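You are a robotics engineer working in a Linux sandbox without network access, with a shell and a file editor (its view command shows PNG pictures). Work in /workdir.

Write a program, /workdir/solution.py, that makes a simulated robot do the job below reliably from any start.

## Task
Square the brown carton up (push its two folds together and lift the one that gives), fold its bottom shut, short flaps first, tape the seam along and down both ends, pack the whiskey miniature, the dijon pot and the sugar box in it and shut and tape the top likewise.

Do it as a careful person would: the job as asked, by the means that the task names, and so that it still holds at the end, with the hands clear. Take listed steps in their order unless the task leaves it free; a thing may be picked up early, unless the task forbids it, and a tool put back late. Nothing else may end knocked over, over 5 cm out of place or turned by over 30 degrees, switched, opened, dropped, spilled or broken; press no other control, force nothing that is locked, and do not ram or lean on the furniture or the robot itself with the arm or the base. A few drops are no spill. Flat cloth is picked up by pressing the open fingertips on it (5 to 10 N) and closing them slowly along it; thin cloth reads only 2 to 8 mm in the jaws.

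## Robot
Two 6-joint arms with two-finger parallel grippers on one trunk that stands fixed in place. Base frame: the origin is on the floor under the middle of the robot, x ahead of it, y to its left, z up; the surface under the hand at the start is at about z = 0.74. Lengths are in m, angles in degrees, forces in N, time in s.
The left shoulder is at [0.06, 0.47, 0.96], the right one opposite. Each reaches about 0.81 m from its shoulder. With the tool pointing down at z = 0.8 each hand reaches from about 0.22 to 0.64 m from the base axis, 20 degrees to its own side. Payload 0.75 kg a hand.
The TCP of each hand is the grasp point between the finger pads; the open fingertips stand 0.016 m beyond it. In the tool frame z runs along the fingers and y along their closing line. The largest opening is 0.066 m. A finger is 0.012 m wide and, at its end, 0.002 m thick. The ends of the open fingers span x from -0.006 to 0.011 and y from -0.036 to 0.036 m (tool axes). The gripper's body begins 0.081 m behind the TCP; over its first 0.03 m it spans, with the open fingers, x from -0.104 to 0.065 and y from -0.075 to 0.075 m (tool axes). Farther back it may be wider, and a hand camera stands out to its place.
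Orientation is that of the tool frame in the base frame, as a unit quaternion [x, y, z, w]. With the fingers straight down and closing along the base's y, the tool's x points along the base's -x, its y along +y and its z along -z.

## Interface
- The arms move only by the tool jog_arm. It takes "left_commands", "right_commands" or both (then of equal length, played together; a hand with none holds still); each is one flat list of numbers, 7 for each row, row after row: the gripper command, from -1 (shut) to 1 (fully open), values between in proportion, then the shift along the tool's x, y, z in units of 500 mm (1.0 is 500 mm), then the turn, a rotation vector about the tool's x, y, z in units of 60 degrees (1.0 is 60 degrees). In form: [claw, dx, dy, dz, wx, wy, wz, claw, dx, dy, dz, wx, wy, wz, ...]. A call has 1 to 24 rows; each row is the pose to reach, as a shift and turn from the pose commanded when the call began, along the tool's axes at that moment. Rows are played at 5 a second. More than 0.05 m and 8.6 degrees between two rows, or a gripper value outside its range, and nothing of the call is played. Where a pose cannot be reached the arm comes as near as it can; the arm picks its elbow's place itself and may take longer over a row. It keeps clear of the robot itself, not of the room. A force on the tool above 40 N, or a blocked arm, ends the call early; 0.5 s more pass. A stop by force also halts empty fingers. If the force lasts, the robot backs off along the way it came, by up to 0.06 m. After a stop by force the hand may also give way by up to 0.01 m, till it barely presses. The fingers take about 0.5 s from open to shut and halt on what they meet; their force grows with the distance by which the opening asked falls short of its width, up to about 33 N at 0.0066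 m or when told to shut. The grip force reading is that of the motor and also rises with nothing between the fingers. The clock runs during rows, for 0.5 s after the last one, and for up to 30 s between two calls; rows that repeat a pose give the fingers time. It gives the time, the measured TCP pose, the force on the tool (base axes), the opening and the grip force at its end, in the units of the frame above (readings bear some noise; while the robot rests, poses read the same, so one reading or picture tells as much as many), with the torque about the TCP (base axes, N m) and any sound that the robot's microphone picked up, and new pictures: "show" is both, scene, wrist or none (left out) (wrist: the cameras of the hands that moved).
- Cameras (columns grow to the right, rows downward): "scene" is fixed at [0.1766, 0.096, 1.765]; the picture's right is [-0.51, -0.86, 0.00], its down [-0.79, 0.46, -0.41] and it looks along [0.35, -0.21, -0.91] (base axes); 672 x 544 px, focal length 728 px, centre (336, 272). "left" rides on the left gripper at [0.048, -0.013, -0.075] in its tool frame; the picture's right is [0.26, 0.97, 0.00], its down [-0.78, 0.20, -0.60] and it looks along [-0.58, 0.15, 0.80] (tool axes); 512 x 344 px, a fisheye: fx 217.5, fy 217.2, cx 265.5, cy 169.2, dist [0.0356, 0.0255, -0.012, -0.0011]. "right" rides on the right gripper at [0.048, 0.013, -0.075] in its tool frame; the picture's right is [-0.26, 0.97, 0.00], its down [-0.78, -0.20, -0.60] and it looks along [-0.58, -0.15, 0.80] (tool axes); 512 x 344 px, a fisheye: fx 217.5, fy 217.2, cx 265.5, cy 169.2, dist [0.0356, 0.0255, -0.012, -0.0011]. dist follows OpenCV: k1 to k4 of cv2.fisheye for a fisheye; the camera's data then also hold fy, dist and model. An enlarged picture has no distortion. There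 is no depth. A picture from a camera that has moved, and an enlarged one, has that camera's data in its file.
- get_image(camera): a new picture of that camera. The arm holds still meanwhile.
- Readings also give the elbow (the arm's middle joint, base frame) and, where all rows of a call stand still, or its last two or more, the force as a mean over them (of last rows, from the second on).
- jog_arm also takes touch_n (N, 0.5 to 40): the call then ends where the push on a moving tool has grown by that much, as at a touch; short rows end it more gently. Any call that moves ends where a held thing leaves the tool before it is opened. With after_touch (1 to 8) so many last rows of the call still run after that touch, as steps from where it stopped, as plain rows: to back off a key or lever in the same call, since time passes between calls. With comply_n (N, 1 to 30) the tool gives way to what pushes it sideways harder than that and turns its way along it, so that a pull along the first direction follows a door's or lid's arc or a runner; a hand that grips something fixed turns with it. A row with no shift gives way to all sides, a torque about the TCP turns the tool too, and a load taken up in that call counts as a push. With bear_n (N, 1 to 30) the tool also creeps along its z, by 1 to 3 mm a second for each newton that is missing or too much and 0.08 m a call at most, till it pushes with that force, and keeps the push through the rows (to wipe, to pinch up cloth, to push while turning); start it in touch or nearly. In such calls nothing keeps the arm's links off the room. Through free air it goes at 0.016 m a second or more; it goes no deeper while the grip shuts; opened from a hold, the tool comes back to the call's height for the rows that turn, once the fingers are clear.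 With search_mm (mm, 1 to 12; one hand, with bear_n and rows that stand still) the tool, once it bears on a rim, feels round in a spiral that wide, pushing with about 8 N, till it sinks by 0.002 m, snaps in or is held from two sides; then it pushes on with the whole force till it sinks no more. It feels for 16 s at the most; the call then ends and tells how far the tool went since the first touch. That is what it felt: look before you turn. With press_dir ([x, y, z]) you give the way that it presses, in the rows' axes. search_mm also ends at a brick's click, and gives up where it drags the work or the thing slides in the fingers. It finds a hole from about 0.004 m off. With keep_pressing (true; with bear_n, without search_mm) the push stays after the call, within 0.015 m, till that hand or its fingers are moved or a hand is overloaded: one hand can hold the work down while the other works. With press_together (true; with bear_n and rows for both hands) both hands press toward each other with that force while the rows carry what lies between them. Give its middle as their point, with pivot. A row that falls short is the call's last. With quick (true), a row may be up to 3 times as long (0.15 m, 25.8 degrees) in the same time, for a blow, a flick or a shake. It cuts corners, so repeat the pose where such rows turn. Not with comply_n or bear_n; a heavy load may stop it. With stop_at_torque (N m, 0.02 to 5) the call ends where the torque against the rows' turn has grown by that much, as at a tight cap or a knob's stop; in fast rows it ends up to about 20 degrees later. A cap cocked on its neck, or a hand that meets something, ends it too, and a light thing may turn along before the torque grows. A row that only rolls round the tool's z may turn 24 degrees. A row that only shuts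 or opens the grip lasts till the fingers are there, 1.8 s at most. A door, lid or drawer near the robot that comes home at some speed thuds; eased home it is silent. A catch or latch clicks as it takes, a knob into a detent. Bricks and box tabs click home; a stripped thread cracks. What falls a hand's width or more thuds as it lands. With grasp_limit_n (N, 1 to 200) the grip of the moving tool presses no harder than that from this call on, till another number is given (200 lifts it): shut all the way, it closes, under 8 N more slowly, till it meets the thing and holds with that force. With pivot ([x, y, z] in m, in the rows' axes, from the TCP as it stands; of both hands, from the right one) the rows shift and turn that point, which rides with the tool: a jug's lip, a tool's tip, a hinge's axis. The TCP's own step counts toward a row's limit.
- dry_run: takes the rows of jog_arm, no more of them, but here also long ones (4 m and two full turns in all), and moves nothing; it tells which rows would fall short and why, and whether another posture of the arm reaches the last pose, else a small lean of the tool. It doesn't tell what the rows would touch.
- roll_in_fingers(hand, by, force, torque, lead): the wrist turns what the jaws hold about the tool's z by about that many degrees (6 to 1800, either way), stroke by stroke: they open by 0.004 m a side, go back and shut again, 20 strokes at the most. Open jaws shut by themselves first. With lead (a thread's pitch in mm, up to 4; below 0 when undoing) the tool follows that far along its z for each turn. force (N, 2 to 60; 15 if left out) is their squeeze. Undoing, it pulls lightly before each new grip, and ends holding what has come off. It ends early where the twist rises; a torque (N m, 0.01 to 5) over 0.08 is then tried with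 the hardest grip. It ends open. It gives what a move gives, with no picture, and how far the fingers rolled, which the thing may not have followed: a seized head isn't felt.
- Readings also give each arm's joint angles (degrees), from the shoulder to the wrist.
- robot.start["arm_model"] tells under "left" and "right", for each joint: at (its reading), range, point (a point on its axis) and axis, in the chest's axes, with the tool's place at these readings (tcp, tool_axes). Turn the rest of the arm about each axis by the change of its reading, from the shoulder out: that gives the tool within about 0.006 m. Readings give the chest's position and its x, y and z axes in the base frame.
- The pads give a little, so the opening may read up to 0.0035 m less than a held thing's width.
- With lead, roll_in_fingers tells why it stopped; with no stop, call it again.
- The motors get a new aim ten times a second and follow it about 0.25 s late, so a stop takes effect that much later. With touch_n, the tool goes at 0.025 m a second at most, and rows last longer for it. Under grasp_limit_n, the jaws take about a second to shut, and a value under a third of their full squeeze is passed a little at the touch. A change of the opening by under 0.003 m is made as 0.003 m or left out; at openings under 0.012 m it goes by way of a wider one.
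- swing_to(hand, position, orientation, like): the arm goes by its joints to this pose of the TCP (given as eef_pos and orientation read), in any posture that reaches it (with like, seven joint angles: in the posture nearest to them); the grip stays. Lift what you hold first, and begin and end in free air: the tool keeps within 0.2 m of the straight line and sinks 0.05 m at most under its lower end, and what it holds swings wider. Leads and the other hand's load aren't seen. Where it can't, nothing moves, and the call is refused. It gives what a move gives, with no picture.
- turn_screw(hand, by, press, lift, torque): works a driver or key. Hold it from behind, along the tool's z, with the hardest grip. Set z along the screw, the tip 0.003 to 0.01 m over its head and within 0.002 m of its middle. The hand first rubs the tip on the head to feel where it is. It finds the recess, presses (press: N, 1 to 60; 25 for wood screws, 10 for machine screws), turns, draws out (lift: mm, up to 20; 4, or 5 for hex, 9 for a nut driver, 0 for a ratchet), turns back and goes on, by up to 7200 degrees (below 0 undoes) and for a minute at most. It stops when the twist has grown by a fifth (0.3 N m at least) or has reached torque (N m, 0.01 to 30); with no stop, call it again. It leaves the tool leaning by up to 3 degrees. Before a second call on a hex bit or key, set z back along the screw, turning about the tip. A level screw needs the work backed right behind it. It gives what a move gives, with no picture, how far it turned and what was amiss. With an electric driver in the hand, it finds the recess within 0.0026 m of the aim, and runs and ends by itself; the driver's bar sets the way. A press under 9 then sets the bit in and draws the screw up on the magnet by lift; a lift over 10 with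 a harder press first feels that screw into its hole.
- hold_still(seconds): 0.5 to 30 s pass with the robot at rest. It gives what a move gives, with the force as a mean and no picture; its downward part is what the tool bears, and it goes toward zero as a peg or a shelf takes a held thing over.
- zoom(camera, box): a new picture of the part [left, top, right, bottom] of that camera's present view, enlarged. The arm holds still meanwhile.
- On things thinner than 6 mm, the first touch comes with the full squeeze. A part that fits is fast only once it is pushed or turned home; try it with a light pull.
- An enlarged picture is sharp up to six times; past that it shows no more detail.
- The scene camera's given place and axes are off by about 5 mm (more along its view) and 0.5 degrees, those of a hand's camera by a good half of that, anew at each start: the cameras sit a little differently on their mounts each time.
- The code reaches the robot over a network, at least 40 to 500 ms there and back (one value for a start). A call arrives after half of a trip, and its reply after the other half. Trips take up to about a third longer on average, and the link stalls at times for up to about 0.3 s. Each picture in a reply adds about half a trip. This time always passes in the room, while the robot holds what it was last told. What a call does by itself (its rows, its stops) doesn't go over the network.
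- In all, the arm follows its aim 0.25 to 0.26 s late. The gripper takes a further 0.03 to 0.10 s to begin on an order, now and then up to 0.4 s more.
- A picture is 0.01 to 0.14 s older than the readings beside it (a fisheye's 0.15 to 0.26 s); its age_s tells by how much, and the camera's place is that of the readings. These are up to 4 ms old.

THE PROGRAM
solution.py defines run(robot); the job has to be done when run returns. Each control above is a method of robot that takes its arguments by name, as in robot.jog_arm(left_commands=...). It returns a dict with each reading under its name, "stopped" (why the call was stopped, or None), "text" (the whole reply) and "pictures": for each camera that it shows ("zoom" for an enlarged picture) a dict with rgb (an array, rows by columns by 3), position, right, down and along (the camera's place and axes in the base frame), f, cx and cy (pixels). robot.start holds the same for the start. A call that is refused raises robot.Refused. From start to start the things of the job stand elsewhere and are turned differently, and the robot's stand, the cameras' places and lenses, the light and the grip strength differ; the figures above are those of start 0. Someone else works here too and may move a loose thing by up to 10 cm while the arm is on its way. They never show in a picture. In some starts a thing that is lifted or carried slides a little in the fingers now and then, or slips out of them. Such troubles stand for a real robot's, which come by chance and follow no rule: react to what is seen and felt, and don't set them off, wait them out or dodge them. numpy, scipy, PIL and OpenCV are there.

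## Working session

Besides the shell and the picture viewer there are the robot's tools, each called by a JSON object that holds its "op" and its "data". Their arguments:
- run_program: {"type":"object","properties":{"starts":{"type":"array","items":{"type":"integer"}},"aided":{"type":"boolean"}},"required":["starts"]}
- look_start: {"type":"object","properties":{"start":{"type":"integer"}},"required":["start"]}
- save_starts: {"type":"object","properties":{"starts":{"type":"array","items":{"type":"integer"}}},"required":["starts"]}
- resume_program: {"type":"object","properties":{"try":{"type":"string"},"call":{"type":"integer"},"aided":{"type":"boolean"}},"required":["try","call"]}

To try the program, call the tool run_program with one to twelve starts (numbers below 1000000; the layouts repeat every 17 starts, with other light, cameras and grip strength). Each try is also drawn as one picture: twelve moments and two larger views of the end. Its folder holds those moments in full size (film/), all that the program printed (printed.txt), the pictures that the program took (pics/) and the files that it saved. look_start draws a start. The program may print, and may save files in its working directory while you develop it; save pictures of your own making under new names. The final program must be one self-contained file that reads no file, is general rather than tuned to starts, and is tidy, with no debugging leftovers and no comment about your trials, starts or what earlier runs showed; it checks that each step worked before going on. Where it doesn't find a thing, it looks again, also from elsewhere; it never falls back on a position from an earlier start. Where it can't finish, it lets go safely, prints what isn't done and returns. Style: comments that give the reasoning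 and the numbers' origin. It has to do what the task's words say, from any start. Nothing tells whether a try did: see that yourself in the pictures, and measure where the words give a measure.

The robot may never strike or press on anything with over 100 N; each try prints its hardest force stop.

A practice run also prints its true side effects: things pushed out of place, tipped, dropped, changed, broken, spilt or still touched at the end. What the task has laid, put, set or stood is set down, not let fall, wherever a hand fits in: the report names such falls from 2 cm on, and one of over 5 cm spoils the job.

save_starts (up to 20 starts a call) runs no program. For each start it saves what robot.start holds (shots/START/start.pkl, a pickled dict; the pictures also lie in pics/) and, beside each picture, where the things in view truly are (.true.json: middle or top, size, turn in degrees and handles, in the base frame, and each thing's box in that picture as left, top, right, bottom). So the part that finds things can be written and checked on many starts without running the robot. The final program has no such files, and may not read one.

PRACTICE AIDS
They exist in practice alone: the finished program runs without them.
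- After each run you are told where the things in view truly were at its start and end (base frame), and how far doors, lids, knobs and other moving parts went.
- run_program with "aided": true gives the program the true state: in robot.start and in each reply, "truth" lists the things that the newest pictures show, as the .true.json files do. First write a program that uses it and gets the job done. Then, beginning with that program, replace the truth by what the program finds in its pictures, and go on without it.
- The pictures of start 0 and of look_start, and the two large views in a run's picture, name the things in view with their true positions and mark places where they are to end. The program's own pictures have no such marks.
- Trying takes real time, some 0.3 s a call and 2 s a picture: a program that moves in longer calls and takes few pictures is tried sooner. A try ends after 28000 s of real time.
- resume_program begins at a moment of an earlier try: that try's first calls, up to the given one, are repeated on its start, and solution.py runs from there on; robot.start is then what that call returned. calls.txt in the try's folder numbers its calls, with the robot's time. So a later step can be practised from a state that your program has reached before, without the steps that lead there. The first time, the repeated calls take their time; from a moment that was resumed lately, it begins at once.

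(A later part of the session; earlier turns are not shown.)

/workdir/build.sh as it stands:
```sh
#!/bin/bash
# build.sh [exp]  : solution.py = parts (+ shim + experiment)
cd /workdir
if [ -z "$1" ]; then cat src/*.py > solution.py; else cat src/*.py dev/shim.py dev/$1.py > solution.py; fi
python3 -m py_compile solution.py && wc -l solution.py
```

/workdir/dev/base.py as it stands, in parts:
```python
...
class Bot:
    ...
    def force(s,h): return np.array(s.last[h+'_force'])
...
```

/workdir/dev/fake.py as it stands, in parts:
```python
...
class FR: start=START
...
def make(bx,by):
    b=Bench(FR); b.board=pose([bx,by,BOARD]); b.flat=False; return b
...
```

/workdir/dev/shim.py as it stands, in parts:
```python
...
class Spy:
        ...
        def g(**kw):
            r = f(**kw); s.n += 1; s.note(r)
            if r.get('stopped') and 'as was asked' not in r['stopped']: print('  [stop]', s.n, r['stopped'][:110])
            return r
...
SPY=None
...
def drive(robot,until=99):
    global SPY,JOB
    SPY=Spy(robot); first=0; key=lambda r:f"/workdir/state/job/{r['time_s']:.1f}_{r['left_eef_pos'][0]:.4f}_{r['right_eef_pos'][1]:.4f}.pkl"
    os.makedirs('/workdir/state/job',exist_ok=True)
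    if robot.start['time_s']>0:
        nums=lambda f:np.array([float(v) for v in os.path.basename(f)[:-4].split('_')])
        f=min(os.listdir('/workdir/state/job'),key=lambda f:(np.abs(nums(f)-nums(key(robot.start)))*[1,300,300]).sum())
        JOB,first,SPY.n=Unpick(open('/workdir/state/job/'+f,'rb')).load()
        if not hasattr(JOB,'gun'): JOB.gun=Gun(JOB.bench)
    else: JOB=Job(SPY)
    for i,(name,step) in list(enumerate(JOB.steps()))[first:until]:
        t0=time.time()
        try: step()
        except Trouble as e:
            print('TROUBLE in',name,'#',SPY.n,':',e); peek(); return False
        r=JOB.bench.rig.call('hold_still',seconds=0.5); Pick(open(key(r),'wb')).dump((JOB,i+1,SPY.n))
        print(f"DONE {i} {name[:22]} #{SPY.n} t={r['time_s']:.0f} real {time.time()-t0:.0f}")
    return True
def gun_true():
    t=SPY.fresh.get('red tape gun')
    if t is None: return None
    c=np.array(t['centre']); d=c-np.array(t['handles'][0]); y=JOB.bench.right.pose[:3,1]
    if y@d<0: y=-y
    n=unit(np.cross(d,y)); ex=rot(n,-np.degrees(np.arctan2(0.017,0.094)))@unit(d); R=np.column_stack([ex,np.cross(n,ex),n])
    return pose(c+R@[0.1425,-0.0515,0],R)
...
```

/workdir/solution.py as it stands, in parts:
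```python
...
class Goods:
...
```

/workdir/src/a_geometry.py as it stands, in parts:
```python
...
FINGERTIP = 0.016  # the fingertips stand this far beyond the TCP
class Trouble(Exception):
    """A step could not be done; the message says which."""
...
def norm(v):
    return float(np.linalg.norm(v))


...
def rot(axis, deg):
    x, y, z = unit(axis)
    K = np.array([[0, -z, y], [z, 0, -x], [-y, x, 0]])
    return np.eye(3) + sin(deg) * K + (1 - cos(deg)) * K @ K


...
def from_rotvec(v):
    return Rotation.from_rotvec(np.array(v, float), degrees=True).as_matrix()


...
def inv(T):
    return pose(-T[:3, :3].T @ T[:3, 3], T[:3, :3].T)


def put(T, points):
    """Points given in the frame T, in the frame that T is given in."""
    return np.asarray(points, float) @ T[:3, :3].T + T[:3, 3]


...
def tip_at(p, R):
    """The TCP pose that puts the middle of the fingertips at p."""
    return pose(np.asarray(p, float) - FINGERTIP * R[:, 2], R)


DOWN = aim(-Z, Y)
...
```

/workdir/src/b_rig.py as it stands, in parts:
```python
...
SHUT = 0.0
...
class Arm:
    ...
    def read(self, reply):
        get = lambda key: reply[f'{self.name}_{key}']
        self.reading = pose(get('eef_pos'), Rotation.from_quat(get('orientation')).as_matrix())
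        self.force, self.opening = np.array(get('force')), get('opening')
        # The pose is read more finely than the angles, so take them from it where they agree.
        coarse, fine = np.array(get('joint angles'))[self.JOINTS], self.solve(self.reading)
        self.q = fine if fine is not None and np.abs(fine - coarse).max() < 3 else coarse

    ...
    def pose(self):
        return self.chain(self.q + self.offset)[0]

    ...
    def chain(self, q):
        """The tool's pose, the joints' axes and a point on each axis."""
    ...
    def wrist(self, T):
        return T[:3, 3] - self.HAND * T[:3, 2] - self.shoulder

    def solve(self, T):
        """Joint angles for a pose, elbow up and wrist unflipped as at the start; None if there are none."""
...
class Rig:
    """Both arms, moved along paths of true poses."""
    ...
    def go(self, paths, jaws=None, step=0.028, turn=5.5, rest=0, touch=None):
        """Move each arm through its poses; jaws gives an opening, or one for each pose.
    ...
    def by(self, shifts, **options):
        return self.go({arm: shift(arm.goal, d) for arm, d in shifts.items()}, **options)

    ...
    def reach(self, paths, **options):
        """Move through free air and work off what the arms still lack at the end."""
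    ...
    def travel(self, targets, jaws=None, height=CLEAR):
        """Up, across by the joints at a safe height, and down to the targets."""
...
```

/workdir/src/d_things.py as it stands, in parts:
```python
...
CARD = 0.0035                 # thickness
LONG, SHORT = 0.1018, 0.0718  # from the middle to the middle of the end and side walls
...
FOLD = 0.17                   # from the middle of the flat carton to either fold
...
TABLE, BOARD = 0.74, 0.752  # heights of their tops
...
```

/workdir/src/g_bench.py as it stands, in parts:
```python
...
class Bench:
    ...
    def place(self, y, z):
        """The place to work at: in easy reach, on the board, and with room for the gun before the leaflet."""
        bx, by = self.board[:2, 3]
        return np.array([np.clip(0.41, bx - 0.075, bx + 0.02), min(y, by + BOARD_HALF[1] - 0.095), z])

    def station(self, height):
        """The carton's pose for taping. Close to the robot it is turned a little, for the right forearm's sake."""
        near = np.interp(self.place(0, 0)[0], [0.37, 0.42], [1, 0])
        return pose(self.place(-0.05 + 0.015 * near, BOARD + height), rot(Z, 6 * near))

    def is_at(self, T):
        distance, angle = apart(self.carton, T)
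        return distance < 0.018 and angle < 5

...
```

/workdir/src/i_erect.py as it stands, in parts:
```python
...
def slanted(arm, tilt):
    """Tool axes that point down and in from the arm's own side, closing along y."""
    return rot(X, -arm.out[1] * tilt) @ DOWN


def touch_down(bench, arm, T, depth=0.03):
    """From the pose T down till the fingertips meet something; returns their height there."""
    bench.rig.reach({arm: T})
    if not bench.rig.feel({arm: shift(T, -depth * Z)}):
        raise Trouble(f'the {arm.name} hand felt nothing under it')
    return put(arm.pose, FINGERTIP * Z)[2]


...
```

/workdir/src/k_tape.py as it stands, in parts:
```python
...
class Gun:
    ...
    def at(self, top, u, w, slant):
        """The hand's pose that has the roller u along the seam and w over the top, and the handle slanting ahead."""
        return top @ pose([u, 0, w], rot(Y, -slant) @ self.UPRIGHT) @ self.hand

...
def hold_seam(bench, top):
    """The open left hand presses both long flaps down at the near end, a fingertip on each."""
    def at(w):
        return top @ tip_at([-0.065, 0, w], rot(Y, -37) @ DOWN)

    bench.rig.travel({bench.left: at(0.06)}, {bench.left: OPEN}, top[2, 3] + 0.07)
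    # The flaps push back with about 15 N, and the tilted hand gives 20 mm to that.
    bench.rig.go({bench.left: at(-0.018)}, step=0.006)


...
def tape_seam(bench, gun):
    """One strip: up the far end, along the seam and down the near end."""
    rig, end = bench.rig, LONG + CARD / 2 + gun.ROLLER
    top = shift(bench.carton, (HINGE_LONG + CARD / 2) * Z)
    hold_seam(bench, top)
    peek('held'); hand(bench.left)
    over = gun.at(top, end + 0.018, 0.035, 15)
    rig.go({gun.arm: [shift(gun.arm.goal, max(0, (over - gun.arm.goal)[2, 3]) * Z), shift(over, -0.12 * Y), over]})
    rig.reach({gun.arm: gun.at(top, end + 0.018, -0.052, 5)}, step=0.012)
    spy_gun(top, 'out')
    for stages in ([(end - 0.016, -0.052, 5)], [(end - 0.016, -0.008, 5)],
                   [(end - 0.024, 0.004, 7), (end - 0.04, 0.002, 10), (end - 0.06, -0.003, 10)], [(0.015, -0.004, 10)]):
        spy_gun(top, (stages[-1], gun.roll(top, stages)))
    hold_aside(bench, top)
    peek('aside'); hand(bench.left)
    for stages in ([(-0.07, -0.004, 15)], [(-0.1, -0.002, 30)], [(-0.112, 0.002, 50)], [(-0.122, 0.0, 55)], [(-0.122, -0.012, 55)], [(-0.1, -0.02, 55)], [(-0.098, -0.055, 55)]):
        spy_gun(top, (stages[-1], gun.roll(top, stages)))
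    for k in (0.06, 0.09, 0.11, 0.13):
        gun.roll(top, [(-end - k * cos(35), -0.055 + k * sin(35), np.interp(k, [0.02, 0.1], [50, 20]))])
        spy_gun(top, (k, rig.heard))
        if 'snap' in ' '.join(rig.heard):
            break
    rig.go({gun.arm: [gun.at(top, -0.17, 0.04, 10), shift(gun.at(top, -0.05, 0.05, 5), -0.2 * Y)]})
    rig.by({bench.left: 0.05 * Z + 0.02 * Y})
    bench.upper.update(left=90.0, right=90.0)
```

{"op": "resume_program", "data": {"try": "062_start17", "call": 337, "aided": true}}

```text
start 17: the program ran to its end; ended at 589 s after 18 calls; force stops 1, the hardest at 40 N; side effects: parcel back bottom is still touched; parcel front bottom is still touched; parcel gun is still touched; picture: runs/063_start17/film.png
truly, at the start (base frame, m): whiskey miniature middle [0.468, 0.252, 0.759], turned 3.0 degrees; brown carton inside top [0.43, -0.153, 0.825], turned -89.0 degrees; dijon pot middle [0.45, 0.055, 0.785], turned -140.0 degrees; sugar box middle [0.632, 0.076, 0.791], turned 143.0 degrees; brown carton front bottom flap middle [0.389, -0.154, 0.754], turned to 0.0 degrees (shut 90.0, open 0.0); brown carton left bottom flap middle [0.392, -0.124, 0.76], turned to 0.0 degrees (shut 90.0, open 0.0); brown carton back bottom flap middle [0.392, -0.294, 0.763], turned to 0.0 degrees (shut 90.0, open 0.0); brown carton left wall middle [0.474, -0.122, 0.76], turned to 2.0 degrees (shut 90.0, open 0.0); brown carton back wall middle [0.478, -0.292, 0.763], turned to 178.0 degrees (shut 90.0, open 0.0); grey packing board middle [0.502, -0.222, 0.746], turned -89.0 degrees; brown carton left top flap middle [0.557, -0.121, 0.76], turned to 0.0 degrees (shut 90.0, open 0.0); brown carton front top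 flap middle [0.561, -0.151, 0.754], turned to 0.0 degrees (shut 90.0, open 0.0); brown carton back top flap middle [0.564, -0.291, 0.763], turned to 0.0 degrees (shut 90.0, open 0.0); red tape gun middle [0.507, -0.537, 0.781], turned 1.0 degrees
truly, at the end (base frame, m): brown carton middle [0.425, -0.125, 0.873], turned 0.0 degrees; whiskey miniature middle [0.317, 0.464, 0.78], turned -11.0 degrees; brown carton inside top [0.425, -0.053, 0.918], turned 0.0 degrees; dijon pot middle [0.437, 0.459, 0.773], turned -140.0 degrees; sugar box middle [0.555, 0.457, 0.779], turned 140.0 degrees; brown carton left bottom flap middle [0.362, -0.054, 0.921], turned to 89.5 degrees (shut 90.0, open 0.0); brown carton left wall middle [0.326, -0.053, 0.873], turned to 87.3 degrees (shut 90.0, open 0.0); brown carton front bottom flap middle [0.425, -0.089, 0.929], turned to 82.7 degrees (shut 90.0, open 0.0); red tape gun middle [0.604, -0.043, 0.99], turned 37.0 degrees; brown carton back bottom flap middle [0.431, -0.017, 0.925], turned to 87.8 degrees (shut 90.0, open 0.0); brown carton back wall middle [0.432, 0.019, 0.873], turned to 92.7 degrees (shut 90.0, open 0.0); brown carton right bottom flap middle [0.494, -0.052, 0.92], turned to 89.6 degrees (shut 90.0, open 0.0); brown carton right wall middle [0.53, -0.053, 0.873], turned to 87.3 degrees (shut 90.0, open 0.0); brown carton front top flap middle [0.425, -0.124, 0.787], turned to 1.2 degrees (shut 90.0, open 0.0); brown carton back top flap middle [0.432, 0.019, 0.787], turned to -0.1 degrees (shut 90.0, open 0.0); brown carton right top flap middle [0.53, -0.053, 0.791], turned to -0.0 degrees (shut 90.0, open 0.0)
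truly, parts that move: brown carton front bottom flap turns from 90 (shut) to 0 (open) degrees: 0 at the start, 0 to 86.6 on the way, 82.7 at the end; brown carton left bottom flap turns from 90 (shut) to 0 (open) degrees: 0 at the start, 0 to 90 on the way, 89.5 at the end; brown carton back bottom flap turns from 90 (shut) to 0 (open) degrees: 0 at the start, 0 to 90.3 on the way, 87.8 at the end; brown carton left wall turns from 90 (shut) to 0 (open) degrees: 2 at the start, 2 to 87.6 on the way, 87.3 at the end; brown carton back wall turns from 90 (shut) to 0 (open) degrees: 178 at the start, 92.4 to 178 on the way, 92.7 at the end; brown carton left top flap turns from 90 (shut) to 0 (open) degrees: 0 at the start, 0 to 0 on the way, 0 at the end; brown carton front top flap turns from 90 (shut) to 0 (open) degrees: 0 at the start, 0 to 1.2 on the way, 1.2 at the end; brown carton back top flap turns from 90 (shut) to 0 (open) degrees: 0 at the start, -0.1 to 0.5 on the way, -0.1 at the end
   (0.03, array([1., 0., 0.]), [-0.14, 0.11, -0.07], array([52., 43.]), array([-1.,  1.,  1.])) true [150   9 -49] 5 read [146  -1 -53] 5 o 0.0217 [ 3 -3  0]
   (0.026, array([28., 11., -6.]), [-0.06, 0.1, 0.35], array([52., 45.]), array([ 0.3, -1. ,  1. ])) true [142  11 -63] 4 read [139   0 -67] 4 o 0.0217 [ 3 -3  0]
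   (0.022, array([ 35.,  15., -10.]), [-0.1, 0.07, 0.28], array([52., 47.]), array([ 1., -1.,  1.])) true [136  11 -73] 3 read [133   0 -78] 3 o 0.0217 [ 3 -3  0]
  [stop] 354 stopped in row 1 (right hand): the force on the tool passed its limit at 40 N (the readings are from after the
TROUBLE in taping the bottom # 354 : stopped in row 1 (right hand): the force on the tool passed its limit at 40 N (the readings are from after the stop); the commanded pose is now the measured one
   # 355 true [ 0.428 -0.053  0.873] yaw 0.0 err [-3.  4.  0.] -0.1 backB=88 backT=-0 backW=93 frontB=83 frontT=1 leftB=90 leftW=87 rightB=90 rightT=-0 rightW=87
```

```bash
cd /workdir && cat > dev/t13.py <<'E'
exec(open('/workdir/dev/fake.py').read())
b=make(.347,-.2); g=Gun(b); R=b.right; L=b.left; R.low-=30; R.high+=30; end=LONG+CARD/2+.012
for x in (.367,.385,.40,.41,.427):
  res=[]
  for y in np.arange(-.11,-.01,.005):
    for yaw in range(-10,9):
      top=pose([x,y,.925],rot(Z,yaw)); low=pose([x,y,.858],rot(Z,yaw))
      far=norm(R.wrist(g.at(top,end+.005,-.052,7))); q=R.solve(g.at(low,-.122,0,52)); q4=q[3]%360
      l1=norm(L.wrist(top@tip_at([-0.065,0,.055],rot(Y,-40)@DOWN))); l0=norm(L.wrist(top@tip_at([-0.065,0,-.01],rot(Y,-40)@DOWN)))
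      res.append((max((far-.53)/.02,(q4-155)/7,(l1-.58)/.012),round(y,3),yaw,round(far,3),round(q4),round(l1,3),round(l0,3)))
  print(x,[float(round(v,3)) for v in min(res)])
E
python3 dev/t13.py; python3 - <<'E'
s=open('/workdir/dev/shim.py').read()
s=s.replace("def gun_true():","""_call=Rig.call; FR=[]
def call_(self,control,**kw):
    for a in self.arms:
        if not hasattr(a,'sent'): a.sent=a.reading
    r=_call(self,control,**kw)
    if control=='jog_arm':
        for a in self.arms:
            c=kw.get(a.name+'_commands')
            if c is None: continue
            if r['stopped']: a.sent=a.reading
            else: a.sent=a.sent@pose(np.array(c[-6:-3])*.5,from_rotvec(np.array(c[-3:])*60)); a.log=True
    return r
Rig.call=call_
_go=Rig.go
def go_(self,*a,**k):
    r=_go(self,*a,**k)
    for a in self.arms:
        if getattr(a,'log',False) and not r and not k.get('touch'): FR.append((a.name,a.solve(a.sent),a.q.copy(),a.drag.copy(),a.load[0],a.force.copy(),k.get('step',0.028),SPY.n,a.goal_q-a.offset))
        a.log=False
    return r
Rig.go=go_
def gun_true():""")
s=s.replace("""        print(f"DONE""","""        pickle.dump(FR,open('friction.pkl','wb'))
        print(f"DONE""")
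open('/workdir/dev/shim.py','w').write(s)
E
```

```text
0.367 [-0.181, -0.045, 5.0, 0.526, 153.0, 0.574, 0.556]
0.385 [-0.006, -0.055, 3.0, 0.53, 152.0, 0.58, 0.563]
0.4 [0.053, -0.06, 0.0, 0.529, 155.0, 0.578, 0.56]
0.41 [0.145, -0.065, -1.0, 0.532, 155.0, 0.582, 0.564]
0.427 [0.294, -0.07, -4.0, 0.534, 157.0, 0.581, 0.564]
```

```bash
cd /workdir && python3 - <<'E'
s=open('src/g_bench.py').read()
a=s.index('        """The carton\'s pose for taping.'); b=s.index("    def is_at")
s=s[:a]+'''        """The carton's pose for taping, worked out from the arms' geometry.

        Far out it is turned right, so that the right arm is not stretched at the far end;
        close in it is turned left, so that its forearm does not run out of roll at the near end.
        """
        x = self.place(0, 0)[0]
        y, turn = (np.interp(x, [0.367, 0.427], ends) for ends in ([-0.045, -0.07], [5, -4]))
        return pose(self.place(y, BOARD + height), rot(Z, turn))

'''+s[b:]
open('src/g_bench.py','w').write(s)
s=open('src/k_tape.py').read()
s=s.replace("rot(Y, -37) @ DOWN","rot(Y, -40) @ DOWN").replace("-0.052, 5)","-0.052, 7)").replace("-0.008, 5)","-0.008, 7)").replace("at(0.06)}","at(0.058)}")
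open('src/k_tape.py','w').write(s)
E
./build.sh go
```

```text
1831 solution.py
```

{"op": "run_program", "data": {"starts": [31,19,23,22,26], "aided": true}}

```text
start 31: the program ran to its end; ended at 388 s after 242 calls; force stops 1, the hardest at 40 N; side effects: parcel right is still touched; parcel is still touched; picture: runs/064_start31/film.png
truly, at the start (base frame, m): brown carton middle [0.36, -0.263, 0.754], turned -85.0 degrees; whiskey miniature middle [0.314, -0.007, 0.792], turned 22.0 degrees; brown carton inside top [0.316, -0.267, 0.825], turned -85.0 degrees; dijon pot middle [0.338, 0.137, 0.778], turned -74.0 degrees; sugar box middle [0.49, -0.057, 0.791], turned -41.0 degrees; brown carton back wall middle [0.373, -0.402, 0.763], turned to 178.0 degrees (shut 90.0, open 0.0); brown carton back top flap middle [0.459, -0.394, 0.763], turned to 0.0 degrees (shut 90.0, open 0.0); grey packing board middle [0.349, -0.31, 0.746], turned -89.0 degrees; brown carton back bottom flap middle [0.287, -0.41, 0.763], turned to 0.0 degrees (shut 90.0, open 0.0); brown carton left wall middle [0.357, -0.233, 0.76], turned to 2.0 degrees (shut 90.0, open 0.0); brown carton front top flap middle [0.446, -0.255, 0.754], turned to 0.0 degrees (shut 90.0, open 0.0); brown carton left top flap middle [0.439, -0.225, 0.76], turned to 0.0 degrees (shut 90.0, open 0.0); brown carton front bottom flap middle [0.274, -0.271, 0.754], turned to 0.0 degrees (shut 90.0, open 0.0); brown carton left bottom flap middle [0.275, -0.241, 0.76], turned to 0.0 degrees (shut 90.0, open 0.0); carton leaflet middle [0.661, -0.306, 0.873], turned -92.0 degrees; red tape gun middle [0.352, -0.625, 0.781], turned 1.0 degrees
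truly, at the end (base frame, m): whiskey miniature middle [0.425, 0.459, 0.78], turned 22.0 degrees; brown carton inside top [0.335, -0.018, 0.828], turned -94.0 degrees; dijon pot middle [0.305, 0.448, 0.773], turned -73.0 degrees; sugar box middle [0.542, 0.464, 0.779], turned -40.0 degrees; grey packing board middle [0.349, -0.31, 0.746], turned -89.0 degrees; brown carton left wall middle [0.382, 0.01, 0.763], turned to 2.0 degrees (shut 90.0, open 0.0); brown carton right wall middle [0.366, -0.19, 0.755], turned to 2.0 degrees (shut 90.0, open 0.0); brown carton back wall middle [0.368, -0.16, 0.762], turned to 178.0 degrees (shut 90.0, open 0.0); brown carton left bottom flap middle [0.299, 0.016, 0.763], turned to 0.0 degrees (shut 90.0, open 0.0); brown carton right bottom flap middle [0.284, -0.183, 0.755], turned to 0.0 degrees (shut 90.0, open 0.0); brown carton left top flap middle [0.464, 0.003, 0.763], turned to 0.0 degrees (shut 90.0, open 0.0); brown carton front bottom flap middle [0.293, -0.014, 0.756], turned to 0.1 degrees (shut 90.0, open 0.0); brown carton back bottom flap middle [0.282, -0.153, 0.762], turned to 0.0 degrees (shut 90.0, open 0.0); brown carton back top flap middle [0.454, -0.167, 0.762], turned to 0.0 degrees (shut 90.0, open 0.0); brown carton front top flap middle [0.465, -0.027, 0.756], turned to 0.1 degrees (shut 90.0, open 0.0); carton leaflet middle [0.661, -0.306, 0.873], turned -92.0 degrees
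truly, parts that move: brown carton back wall turns from 90 (shut) to 0 (open) degrees: 178 at the start, 178 to 178 on the way, 178 at the end; brown carton back top flap turns from 90 (shut) to 0 (open) degrees: 0 at the start, 0 to 0 on the way, 0 at the end; brown carton back bottom flap turns from 90 (shut) to 0 (open) degrees: 0 at the start, 0 to 0 on the way, 0 at the end; brown carton left wall turns from 90 (shut) to 0 (open) degrees: 2 at the start, 2 to 2 on the way, 2 at the end; brown carton front top flap turns from 90 (shut) to 0 (open) degrees: 0 at the start, 0 to 0.1 on the way, 0.1 at the end; brown carton left top flap turns from 90 (shut) to 0 (open) degrees: 0 at the start, 0 to 0 on the way, 0 at the end; brown carton front bottom flap turns from 90 (shut) to 0 (open) degrees: 0 at the start, 0 to 0.1 on the way, 0.1 at the end; brown carton left bottom flap turns from 90 (shut) to 0 (open) degrees: 0 at the start, 0 to 0 on the way, 0 at the end
DONE 0 finding the carton #75 t=115 real 84
DONE 1 setting the goods asid #186 t=304 real 137
  inspect l0.75 r0.74 s0.83 skew 0 [0, 0, 0, 0] # 220  backB=0 backT=0 backW=178 frontB=0 frontT=0 leftB=0 leftT=0 leftW=2
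  [stop] 241 stopped in row 10 (right hand): the force on the tool passed its limit at 40 N (the readings are from after th
TROUBLE in squaring the carton up # 241 : stopped in row 10 (right hand): the force on the tool passed its limit at 40 N (the readings are from after the stop); the commanded pose is now the measured one
   # 242  backB=0 backT=0 backW=178 frontB=0 frontT=0 leftB=0 leftT=0 leftW=2

start 19: the program ran to its end; ended at 135 s after 93 calls; force stops 0; side effects: none; picture: runs/064_start19/film.png
truly, at the start (base frame, m): brown carton middle [0.321, -0.087, 0.754], turned -90.0 degrees; whiskey miniature middle [0.225, 0.2, 0.792], turned -15.0 degrees; brown carton inside top [0.277, -0.087, 0.825], turned -90.0 degrees; dijon pot middle [0.394, 0.209, 0.785], turned -51.0 degrees; sugar box middle [0.505, 0.086, 0.791], turned -151.0 degrees; brown carton left wall middle [0.321, -0.057, 0.76], turned to 2.0 degrees (shut 90.0, open 0.0); brown carton left top flap middle [0.404, -0.056, 0.76], turned to 0.0 degrees (shut 90.0, open 0.0); brown carton front top flap middle [0.408, -0.087, 0.754], turned to 0.0 degrees (shut 90.0, open 0.0); grey packing board middle [0.347, -0.157, 0.746], turned -90.0 degrees; brown carton left bottom flap middle [0.239, -0.057, 0.76], turned to 0.0 degrees (shut 90.0, open 0.0); brown carton back wall middle [0.322, -0.227, 0.763], turned to 178.0 degrees (shut 90.0, open 0.0); brown carton front bottom flap middle [0.235, -0.087, 0.754], turned to 0.0 degrees (shut 90.0, open 0.0); brown carton back top flap middle [0.408, -0.226, 0.763], turned to 0.0 degrees (shut 90.0, open 0.0); brown carton back bottom flap middle [0.236, -0.227, 0.763], turned to 0.0 degrees (shut 90.0, open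 0.0); carton leaflet middle [0.671, -0.151, 0.873], turned -88.0 degrees; red tape gun middle [0.347, -0.472, 0.781], turned 0.0 degrees
truly, at the end (base frame, m): brown carton middle [0.321, -0.087, 0.754], turned -90.0 degrees; whiskey miniature middle [0.225, 0.2, 0.792], turned -15.0 degrees; brown carton inside top [0.277, -0.087, 0.825], turned -90.0 degrees; dijon pot middle [0.394, 0.209, 0.785], turned -51.0 degrees; sugar box middle [0.505, 0.086, 0.791], turned -151.0 degrees; brown carton left bottom flap middle [0.239, -0.057, 0.76], turned to 0.0 degrees (shut 90.0, open 0.0); brown carton left wall middle [0.321, -0.057, 0.76], turned to 2.0 degrees (shut 90.0, open 0.0); brown carton front bottom flap middle [0.235, -0.087, 0.754], turned to 0.0 degrees (shut 90.0, open 0.0); brown carton left top flap middle [0.404, -0.056, 0.76], turned to 0.0 degrees (shut 90.0, open 0.0); brown carton front top flap middle [0.408, -0.087, 0.754], turned to 0.0 degrees (shut 90.0, open 0.0); grey packing board middle [0.347, -0.157, 0.746], turned -90.0 degrees; red tape gun middle [0.347, -0.472, 0.781], turned 0.0 degrees; brown carton back bottom flap middle [0.236, -0.227, 0.763], turned to 0.0 degrees (shut 90.0, open 0.0); brown carton back wall middle [0.322, -0.227, 0.763], turned to 178.0 degrees (shut 90.0, open 0.0)
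truly, parts that move: brown carton left wall turns from 90 (shut) to 0 (open) degrees: 2 at the start, 2 to 2 on the way, 2 at the end; brown carton left top flap turns from 90 (shut) to 0 (open) degrees: 0 at the start, 0 to 0 on the way, 0 at the end; brown carton front top flap turns from 90 (shut) to 0 (open) degrees: 0 at the start, 0 to 0 on the way, 0 at the end; brown carton left bottom flap turns from 90 (shut) to 0 (open) degrees: 0 at the start, 0 to 0 on the way, 0 at the end; brown carton back wall turns from 90 (shut) to 0 (open) degrees: 178 at the start, 178 to 178 on the way, 178 at the end; brown carton front bottom flap turns from 90 (shut) to 0 (open) degrees: 0 at the start, 0 to 0 on the way, 0 at the end; brown carton back top flap turns from 90 (shut) to 0 (open) degrees: 0 at the start, 0 to 0 on the way, 0 at the end; brown carton back bottom flap turns from 90 (shut) to 0 (open) degrees: 0 at the start, 0 to 0 on the way, 0 at the end
DONE 0 finding the carton #70 t=104 real 75
TROUBLE in setting the goods aside # 92 : left hand out of reach, approached as far as the arm can: row 11 (row 11: the arm would meet the robot's body; short by 0.003 m and 0.0 degrees)
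   # 93 true [ 0.322 -0.157  0.758] yaw -90.0 err [ 5.  0. -7.] -89.4 backB=0 backW=178 frontB=0 frontT=0 leftB=0 leftT=0 leftW=2

start 23: the program ran to its end; ended at 371 s after 231 calls; force stops 1, the hardest at 40 N; side effects: parcel is still touched; parcel right is still touched; parcel left is still touched; picture: runs/064_start23/film.png
truly, at the start (base frame, m): whiskey miniature middle [0.273, -0.007, 0.792], turned -127.0 degrees; brown carton inside top [0.358, -0.231, 0.825], turned -91.0 degrees; dijon pot middle [0.397, 0.154, 0.785], turned 68.0 degrees; sugar box middle [0.425, -0.04, 0.791], turned 97.0 degrees; brown carton back wall middle [0.4, -0.372, 0.763], turned to 178.0 degrees (shut 90.0, open 0.0); brown carton back top flap middle [0.487, -0.373, 0.763], turned to 0.0 degrees (shut 90.0, open 0.0); brown carton back bottom flap middle [0.314, -0.37, 0.763], turned to 0.0 degrees (shut 90.0, open 0.0); brown carton front top flap middle [0.489, -0.233, 0.754], turned to 0.0 degrees (shut 90.0, open 0.0); brown carton left wall middle [0.403, -0.202, 0.76], turned to 2.0 degrees (shut 90.0, open 0.0); carton leaflet middle [0.657, -0.265, 0.873], turned -90.0 degrees; brown carton left top flap middle [0.486, -0.203, 0.76], turned to 0.0 degrees (shut 90.0, open 0.0); grey packing board middle [0.352, -0.238, 0.746], turned -91.0 degrees; red tape gun middle [0.346, -0.553, 0.781], turned -1.0 degrees; brown carton front bottom flap middle [0.316, -0.23, 0.754], turned to 0.0 degrees (shut 90.0, open 0.0); brown carton left bottom flap middle [0.321, -0.2, 0.76], turned to 0.0 degrees (shut 90.0, open 0.0)
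truly, at the end (base frame, m): whiskey miniature middle [0.436, 0.456, 0.78], turned -131.0 degrees; brown carton inside top [0.338, -0.029, 0.825], turned -90.0 degrees; dijon pot middle [0.313, 0.46, 0.773], turned 68.0 degrees; sugar box middle [0.552, 0.457, 0.779], turned 98.0 degrees; grey packing board middle [0.352, -0.238, 0.746], turned -91.0 degrees; brown carton left wall middle [0.382, 0.001, 0.76], turned to 2.0 degrees (shut 90.0, open 0.0); brown carton right wall middle [0.382, -0.199, 0.756], turned to 2.0 degrees (shut 90.0, open 0.0); brown carton back wall middle [0.382, -0.169, 0.763], turned to 178.0 degrees (shut 90.0, open 0.0); brown carton left bottom flap middle [0.3, 0.001, 0.76], turned to 0.0 degrees (shut 90.0, open 0.0); brown carton right bottom flap middle [0.3, -0.199, 0.756], turned to -0.0 degrees (shut 90.0, open 0.0); brown carton left top flap middle [0.465, 0.001, 0.76], turned to 0.0 degrees (shut 90.0, open 0.0); brown carton front bottom flap middle [0.296, -0.029, 0.754], turned to 0.1 degrees (shut 90.0, open 0.0); brown carton back top flap middle [0.468, -0.169, 0.763], turned to 0.0 degrees (shut 90.0, open 0.0); brown carton back bottom flap middle [0.296, -0.169, 0.762], turned to 0.0 degrees (shut 90.0, open 0.0); brown carton front top flap middle [0.468, -0.029, 0.754], turned to 0.1 degrees (shut 90.0, open 0.0); carton leaflet middle [0.657, -0.265, 0.873], turned -90.0 degrees
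truly, parts that move: brown carton back wall turns from 90 (shut) to 0 (open) degrees: 178 at the start, 178 to 178 on the way, 178 at the end; brown carton back top flap turns from 90 (shut) to 0 (open) degrees: 0 at the start, 0 to 0 on the way, 0 at the end; brown carton back bottom flap turns from 90 (shut) to 0 (open) degrees: 0 at the start, 0 to 0 on the way, 0 at the end; brown carton front top flap turns from 90 (shut) to 0 (open) degrees: 0 at the start, 0 to 0.1 on the way, 0.1 at the end; brown carton left wall turns from 90 (shut) to 0 (open) degrees: 2 at the start, 2 to 2 on the way, 2 at the end; brown carton left top flap turns from 90 (shut) to 0 (open) degrees: 0 at the start, 0 to 0 on the way, 0 at the end; brown carton front bottom flap turns from 90 (shut) to 0 (open) degrees: 0 at the start, 0 to 0.1 on the way, 0.1 at the end; brown carton left bottom flap turns from 90 (shut) to 0 (open) degrees: 0 at the start, 0 to 0 on the way, 0 at the end
DONE 0 finding the carton #71 t=112 real 84
DONE 1 setting the goods asid #175 t=287 real 137
  inspect l0.60 r0.67 s0.84 skew 0 [0, 0, 0, 0] # 210  backB=0 backT=0 backW=178 frontB=0 frontT=0 leftB=0 leftT=0 leftW=2
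  [stop] 230 stopped in row 10 (right hand): the force on the tool passed its limit at 40 N (the readings are from after th
TROUBLE in squaring the carton up # 230 : stopped in row 10 (right hand): the force on the tool passed its limit at 40 N (the readings are from after the stop); the commanded pose is now the measured one
   # 231  backB=0 backT=0 backW=178 frontB=0 frontT=0 leftB=0 leftT=0 leftW=2

start 22: the program crashed; ended at 407 s after 247 calls; force stops 0; side effects: none; picture: runs/064_start22/film.png
truly, at the start (base frame, m): whiskey miniature middle [0.428, 0.197, 0.792], turned 85.0 degrees; brown carton inside top [0.428, -0.029, 0.825], turned -90.0 degrees; dijon pot middle [0.527, 0.251, 0.785], turned -83.0 degrees; sugar box middle [0.621, 0.118, 0.791], turned 100.0 degrees; brown carton back bottom flap middle [0.385, -0.169, 0.763], turned to 0.0 degrees (shut 90.0, open 0.0); brown carton front bottom flap middle [0.386, -0.029, 0.754], turned to 0.0 degrees (shut 90.0, open 0.0); brown carton left bottom flap middle [0.39, 0.001, 0.76], turned to 0.0 degrees (shut 90.0, open 0.0); brown carton back wall middle [0.472, -0.169, 0.763], turned to 178.0 degrees (shut 90.0, open 0.0); brown carton left wall middle [0.472, 0.001, 0.76], turned to 2.0 degrees (shut 90.0, open 0.0); grey packing board middle [0.497, -0.099, 0.746], turned -90.0 degrees; brown carton back top flap middle [0.558, -0.17, 0.763], turned to 0.0 degrees (shut 90.0, open 0.0); brown carton front top flap middle [0.559, -0.03, 0.754], turned to 0.0 degrees (shut 90.0, open 0.0); brown carton left top flap middle [0.555, 0.0, 0.76], turned to 0.0 degrees (shut 90.0, open 0.0); red tape gun middle [0.494, -0.414, 0.781], turned 0.0 degrees
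truly, at the end (base frame, m): brown carton middle [0.428, -0.037, 0.754], turned -92.0 degrees; whiskey miniature middle [0.311, 0.46, 0.78], turned 85.0 degrees; brown carton inside top [0.383, -0.036, 0.825], turned -92.0 degrees; dijon pot middle [0.429, 0.461, 0.773], turned -83.0 degrees; sugar box middle [0.544, 0.461, 0.779], turned 122.0 degrees; brown carton back wall middle [0.424, -0.177, 0.763], turned to 178.0 degrees (shut 90.0, open 0.0); brown carton left wall middle [0.429, -0.007, 0.76], turned to 2.0 degrees (shut 90.0, open 0.0); brown carton back top flap middle [0.51, -0.179, 0.763], turned to 0.0 degrees (shut 90.0, open 0.0); grey packing board middle [0.497, -0.099, 0.746], turned -90.0 degrees; brown carton front top flap middle [0.514, -0.039, 0.754], turned to 0.0 degrees (shut 90.0, open 0.0); brown carton left top flap middle [0.511, -0.009, 0.76], turned to 0.0 degrees (shut 90.0, open 0.0); brown carton back bottom flap middle [0.338, -0.174, 0.763], turned to 0.0 degrees (shut 90.0, open 0.0); brown carton left bottom flap middle [0.346, -0.005, 0.76], turned to 0.0 degrees (shut 90.0, open 0.0); brown carton front bottom flap middle [0.341, -0.035, 0.754], turned to 0.1 degrees (shut 90.0, open 0.0); carton leaflet middle [0.804, -0.111, 0.873], turned -88.0 degrees; red tape gun middle [0.494, -0.414, 0.781], turned 0.0 degrees
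truly, parts that move: brown carton back bottom flap turns from 90 (shut) to 0 (open) degrees: 0 at the start, 0 to 0 on the way, 0 at the end; brown carton front bottom flap turns from 90 (shut) to 0 (open) degrees: 0 at the start, 0 to 0.1 on the way, 0.1 at the end; brown carton left bottom flap turns from 90 (shut) to 0 (open) degrees: 0 at the start, 0 to 0 on the way, 0 at the end; brown carton back wall turns from 90 (shut) to 0 (open) degrees: 178 at the start, 178 to 178 on the way, 178 at the end; brown carton left wall turns from 90 (shut) to 0 (open) degrees: 2 at the start, 2 to 2 on the way, 2 at the end; brown carton back top flap turns from 90 (shut) to 0 (open) degrees: 0 at the start, 0 to 0 on the way, 0 at the end; brown carton front top flap turns from 90 (shut) to 0 (open) degrees: 0 at the start, 0 to 0 on the way, 0 at the end; brown carton left top flap turns from 90 (shut) to 0 (open) degrees: 0 at the start, 0 to 0 on the way, 0 at the end
DONE 0 finding the carton #70 t=112 real 77
DONE 1 setting the goods asid #164 t=269 real 117
  inspect l0.72 r0.79 s0.83 skew 0 [0, 0, 0, 0] # 198  backB=0 backT=0 backW=178 frontB=0 frontT=0 leftB=0 leftT=0 leftW=2
  inspect l0.51 r0.33! s0.25! l0.52 r0.29! s0.16! skew -9 [0, 24, 0, -48] # 247 true [ 0.426 -0.107  0.758] yaw 88.3 err [-47.  90.  69.] 0.7 backB=0 backT=0 backW=178 frontB=0 frontT=0 leftB=0 leftT=0 leftW=2
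Traceback (most recent call last):
  File "solution.py", line 1831, in run
    drive(robot)
    ~~~~~^^^^^^^
  File "solution.py", line 1788, in drive
    try: step()
         ~~~~^^
  File "solution.py", line 1711, in <lambda>
    ('squaring the carton up', lambda: square_up(bench)),
                                       ~~~~~~~~~^^^^^^^
  File "solution.py", line 1359, in square_up
    overbend(bench, 46 + (0 if bench.skew > 0 else -12))
    ^^^^^^^^
NameError: name 'overbend' is not defined

start 26: the program crashed; ended at 389 s after 253 calls; force stops 0; side effects: none; picture: runs/064_start26/film.png
truly, at the start (base frame, m): brown carton middle [0.428, -0.157, 0.754], turned -90.0 degrees; whiskey miniature middle [0.345, 0.157, 0.792], turned 141.0 degrees; brown carton inside top [0.383, -0.157, 0.825], turned -90.0 degrees; dijon pot middle [0.476, 0.256, 0.766], turned -2.0 degrees; sugar box middle [0.598, 0.102, 0.791], turned 97.0 degrees; brown carton left bottom flap middle [0.346, -0.127, 0.76], turned to 0.0 degrees (shut 90.0, open 0.0); brown carton front bottom flap middle [0.342, -0.157, 0.754], turned to 0.0 degrees (shut 90.0, open 0.0); brown carton back bottom flap middle [0.342, -0.297, 0.763], turned to 0.0 degrees (shut 90.0, open 0.0); brown carton left wall middle [0.428, -0.127, 0.76], turned to 2.0 degrees (shut 90.0, open 0.0); brown carton back wall middle [0.428, -0.297, 0.763], turned to 178.0 degrees (shut 90.0, open 0.0); grey packing board middle [0.453, -0.227, 0.746], turned -90.0 degrees; brown carton left top flap middle [0.511, -0.127, 0.76], turned to 0.0 degrees (shut 90.0, open 0.0); brown carton front top flap middle [0.514, -0.157, 0.754], turned to 0.0 degrees (shut 90.0, open 0.0); brown carton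 back top flap middle [0.514, -0.297, 0.763], turned to 0.0 degrees (shut 90.0, open 0.0)
truly, at the end (base frame, m): brown carton middle [0.414, -0.043, 0.754], turned -100.0 degrees; whiskey miniature middle [0.307, 0.459, 0.78], turned 142.0 degrees; brown carton inside top [0.37, -0.035, 0.825], turned -100.0 degrees; dijon pot middle [0.426, 0.468, 0.773], turned -46.0 degrees; sugar box middle [0.545, 0.465, 0.779], turned 120.0 degrees; brown carton back wall middle [0.389, -0.18, 0.763], turned to 178.0 degrees (shut 90.0, open 0.0); brown carton back top flap middle [0.474, -0.195, 0.763], turned to 0.0 degrees (shut 90.0, open 0.0); brown carton left wall middle [0.419, -0.013, 0.76], turned to 2.0 degrees (shut 90.0, open 0.0); brown carton left bottom flap middle [0.338, 0.002, 0.76], turned to 0.0 degrees (shut 90.0, open 0.0); grey packing board middle [0.453, -0.227, 0.746], turned -90.0 degrees; brown carton front bottom flap middle [0.329, -0.027, 0.754], turned to 0.1 degrees (shut 90.0, open 0.0); brown carton left top flap middle [0.5, -0.027, 0.76], turned to 0.0 degrees (shut 90.0, open 0.0); brown carton back bottom flap middle [0.304, -0.165, 0.763], turned to 0.0 degrees (shut 90.0, open 0.0); brown carton front top flap middle [0.499, -0.058, 0.754], turned to 0.0 degrees (shut 90.0, open 0.0); red tape gun middle [0.451, -0.542, 0.781], turned 0.0 degrees; carton leaflet middle [0.772, -0.151, 0.873], turned -88.0 degrees
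truly, parts that move: brown carton left bottom flap turns from 90 (shut) to 0 (open) degrees: 0 at the start, 0 to 0 on the way, 0 at the end; brown carton front bottom flap turns from 90 (shut) to 0 (open) degrees: 0 at the start, 0 to 0.1 on the way, 0.1 at the end; brown carton back bottom flap turns from 90 (shut) to 0 (open) degrees: 0 at the start, 0 to 0 on the way, 0 at the end; brown carton left wall turns from 90 (shut) to 0 (open) degrees: 2 at the start, 2 to 2 on the way, 2 at the end; brown carton back wall turns from 90 (shut) to 0 (open) degrees: 178 at the start, 178 to 178 on the way, 178 at the end; brown carton left top flap turns from 90 (shut) to 0 (open) degrees: 0 at the start, 0 to 0 on the way, 0 at the end; brown carton front top flap turns from 90 (shut) to 0 (open) degrees: 0 at the start, 0 to 0 on the way, 0 at the end; brown carton back top flap turns from 90 (shut) to 0 (open) degrees: 0 at the start, 0 to 0 on the way, 0 at the end
DONE 0 finding the carton #78 t=109 real 83
DONE 1 setting the goods asid #171 t=264 real 118
  inspect l0.76 r0.70 s0.69 skew 0 [0, 0, 0, 0] # 202  backB=0 backT=0 backW=178 frontB=0 frontT=0 leftB=0 leftT=0 leftW=2
  inspect l0.53 r0.24! s0.43! l0.30! r0.46 s0.28! skew 12 [0, 0, 0, 0] # 253 true [ 0.401 -0.111  0.758] yaw 79.6 err [-82. -43.  71.] -2.1 backB=0 backT=0 backW=178 frontB=0 frontT=0 leftB=0 leftT=0 leftW=2
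Traceback (most recent call last):
  File "solution.py", line 1831, in run
    drive(robot)
    ~~~~~^^^^^^^
  File "solution.py", line 1788, in drive
    try: step()
         ~~~~^^
  File "solution.py", line 1711, in <lambda>
    ('squaring the carton up', lambda: square_up(bench)),
                                       ~~~~~~~~~^^^^^^^
  File "solution.py", line 1359, in square_up
    overbend(bench, 46 + (0 if bench.skew > 0 else -12))
    ^^^^^^^^
NameError: name 'overbend' is not defined
```

```bash
cd /workdir && cp runs/064_start*/friction.pkl /tmp/ 2>/dev/null; for s in 31 19 23 22 26; do cp runs/064_start$s/friction.pkl state/fr_$s.pkl; done
cat > dev/t14.py <<'E'
exec(open('/workdir/dev/fake.py').read())
b=make(.4,-.2)
for s in (31,19,23,22,26):
    FRl=pickle.load(open(f'/workdir/state/fr_{s}.pkl','rb'))
    for arm in b.arms:
        D=[f for f in FRl if f[0]==arm.name and f[1] is not None and f[4]==0]
        out=''
        for j in range(6):
            A=[];y=[]
            for _,sent,q,drag,load,F,step,n,gq in D:
                if abs(drag[j])<0.99: continue
                T,axes,points=arm.chain(q)
                tq=lambda w,p,c=6:(axes*np.cross(p-points,-w*Z)).sum(1)*(np.arange(6)<c)
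                own=tq(8.8,points[2],2)+tq(6.9,points[3],3)+tq(7.8,points[3]+0.09*T[:3,2],5)
                sag=np.array([0,0.18,-0.12,0.03,0,0])+np.array([0,0.142,0.125,0.45,0.45,0])*own
                fr=np.array([0.19,0.58,0.3,0.24,0.24,0.18])+np.array([0,0.068,0.035,0,0,0])*np.abs(own)
                A.append([1,drag[j]*fr[j]]); y.append(sent[j]-q[j]+sag[j])
            A=np.array(A);y=np.array(y); c=np.linalg.lstsq(A,y,rcond=None)[0]
            out+=f' | {c[0]:+.2f} x{c[1]:.2f} r{np.std(y-A@c):.2f}'
        print(s,arm.name[0],len(D),out)
E
python3 dev/t14.py
```

```text
31 l 111  | +0.48 x-2.03 r0.70 | +0.97 x0.96 r0.59 | +0.43 x0.59 r0.52 | -0.00 x-0.47 r0.67 | -0.16 x1.16 r0.31 | +0.20 x0.01 r0.67
31 r 37  | +0.47 x0.03 r0.33 | +0.48 x0.99 r0.16 | +0.22 x1.11 r0.29 | -0.57 x0.59 r0.21 | -0.16 x0.79 r0.29 | +0.30 x1.14 r0.29
19 l 31  | +0.52 x0.21 r0.57 | +0.67 x0.96 r0.14 | +0.56 x0.43 r0.39 | -0.14 x2.09 r0.41 | -0.03 x0.65 r0.24 | +0.28 x-0.04 r0.53
19 r 37  | +0.50 x-1.69 r0.42 | +0.75 x0.99 r0.45 | +0.02 x1.06 r0.29 | -0.73 x0.30 r0.49 | +0.08 x1.47 r0.13 | +0.47 x-0.46 r0.42
23 l 101  | +0.48 x-1.08 r0.65 | +0.72 x1.00 r0.36 | +0.28 x0.92 r0.34 | +0.06 x1.08 r0.62 | -0.11 x0.89 r0.34 | +0.24 x0.10 r0.67
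23 r 39  | +0.42 x-0.20 r0.33 | +0.50 x0.96 r0.29 | +0.05 x0.85 r0.38 | -0.72 x0.42 r0.36 | +0.05 x1.37 r0.23 | +0.56 x0.78 r0.38
22 l 97  | +0.30 x-0.56 r0.48 | +0.79 x0.98 r0.29 | +0.31 x0.97 r0.39 | -0.06 x0.29 r0.50 | -0.10 x1.23 r0.22 | +0.23 x-0.52 r0.46
22 r 35  | +0.73 x-1.09 r0.49 | +0.39 x1.15 r0.51 | +0.03 x0.71 r0.37 | -0.99 x1.06 r0.36 | +0.07 x0.82 r0.18 | +0.65 x0.76 r0.45
26 l 101  | +0.34 x-0.76 r0.56 | +0.77 x1.01 r0.34 | +0.38 x0.90 r0.38 | -0.11 x0.71 r0.54 | -0.14 x1.26 r0.34 | +0.20 x0.04 r0.70
26 r 41  | +0.42 x-0.12 r0.31 | +0.22 x1.07 r0.34 | -0.03 x0.91 r0.28 | -0.84 x0.37 r0.28 | -0.00 x1.05 r0.23 | +0.61 x1.02 r0.25
```

```bash
cd /workdir && cat > dev/exp.py <<'E'
def st(tag,F):
    b=JOB.bench; SPY.get_image(camera='left'); T=dict(SPY.fresh); SPY.get_image(camera='right'); T.update(SPY.fresh)
    tp=lambda a:(put(inv(F)@a.pose,FINGERTIP*Z)*1e3).round().astype(int); w=lambda k:(put(inv(F),T[k]['centre'])*1e3).round().astype(int) if k in T else None
    print(' ',tag,'L',tp(b.left),b.left.force.round().astype(int),'R',tp(b.right),b.right.force.round().astype(int),'lw',w('left wall'),'bw',w('back wall'),[T[k]['now'] for k in ('left wall',) if k in T])
def open_out(bench):
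    rig, left, right, F = bench.rig, bench.left, bench.right, bench.carton
    def at(arm, y, z, tilt=35):
        return F @ tip_at([0, y, z], slanted(arm, tilt))
    spots = {left: FOLD + 0.012, right: -FOLD - 0.015}
    rig.travel({arm: at(arm, y, 0.05) for arm, y in spots.items()}, dict.fromkeys(spots, SHUT), Goods.LOW)
    ground = {arm: touch_down(bench, arm, at(arm, y, 0.022), 0.04) - BOARD for arm, y in spots.items()}
    print(list(ground.values()))
    rig.go({left: at(left, spots[left], ground[left] - 0.001)})
    z = ground[right] + 0.008
    rig.reach({right: at(right, -FOLD - 0.015, z + 0.004)})
    rig.reach({right: at(right, -FOLD - 0.005, z)}); st('at',F)
    for p in (0.01,0.025,0.04,0.055):
        rig.go({right: at(right, -FOLD + p, z)}, step=0.006); st(p,F)
    for k in range(3):
        rig.by({right: 0.008 * Z}, step=0.004); st('lift',F)
    raise Trouble('x')
def run(robot): drive(robot)
E
./build.sh exp
```

```text
1851 solution.py
```

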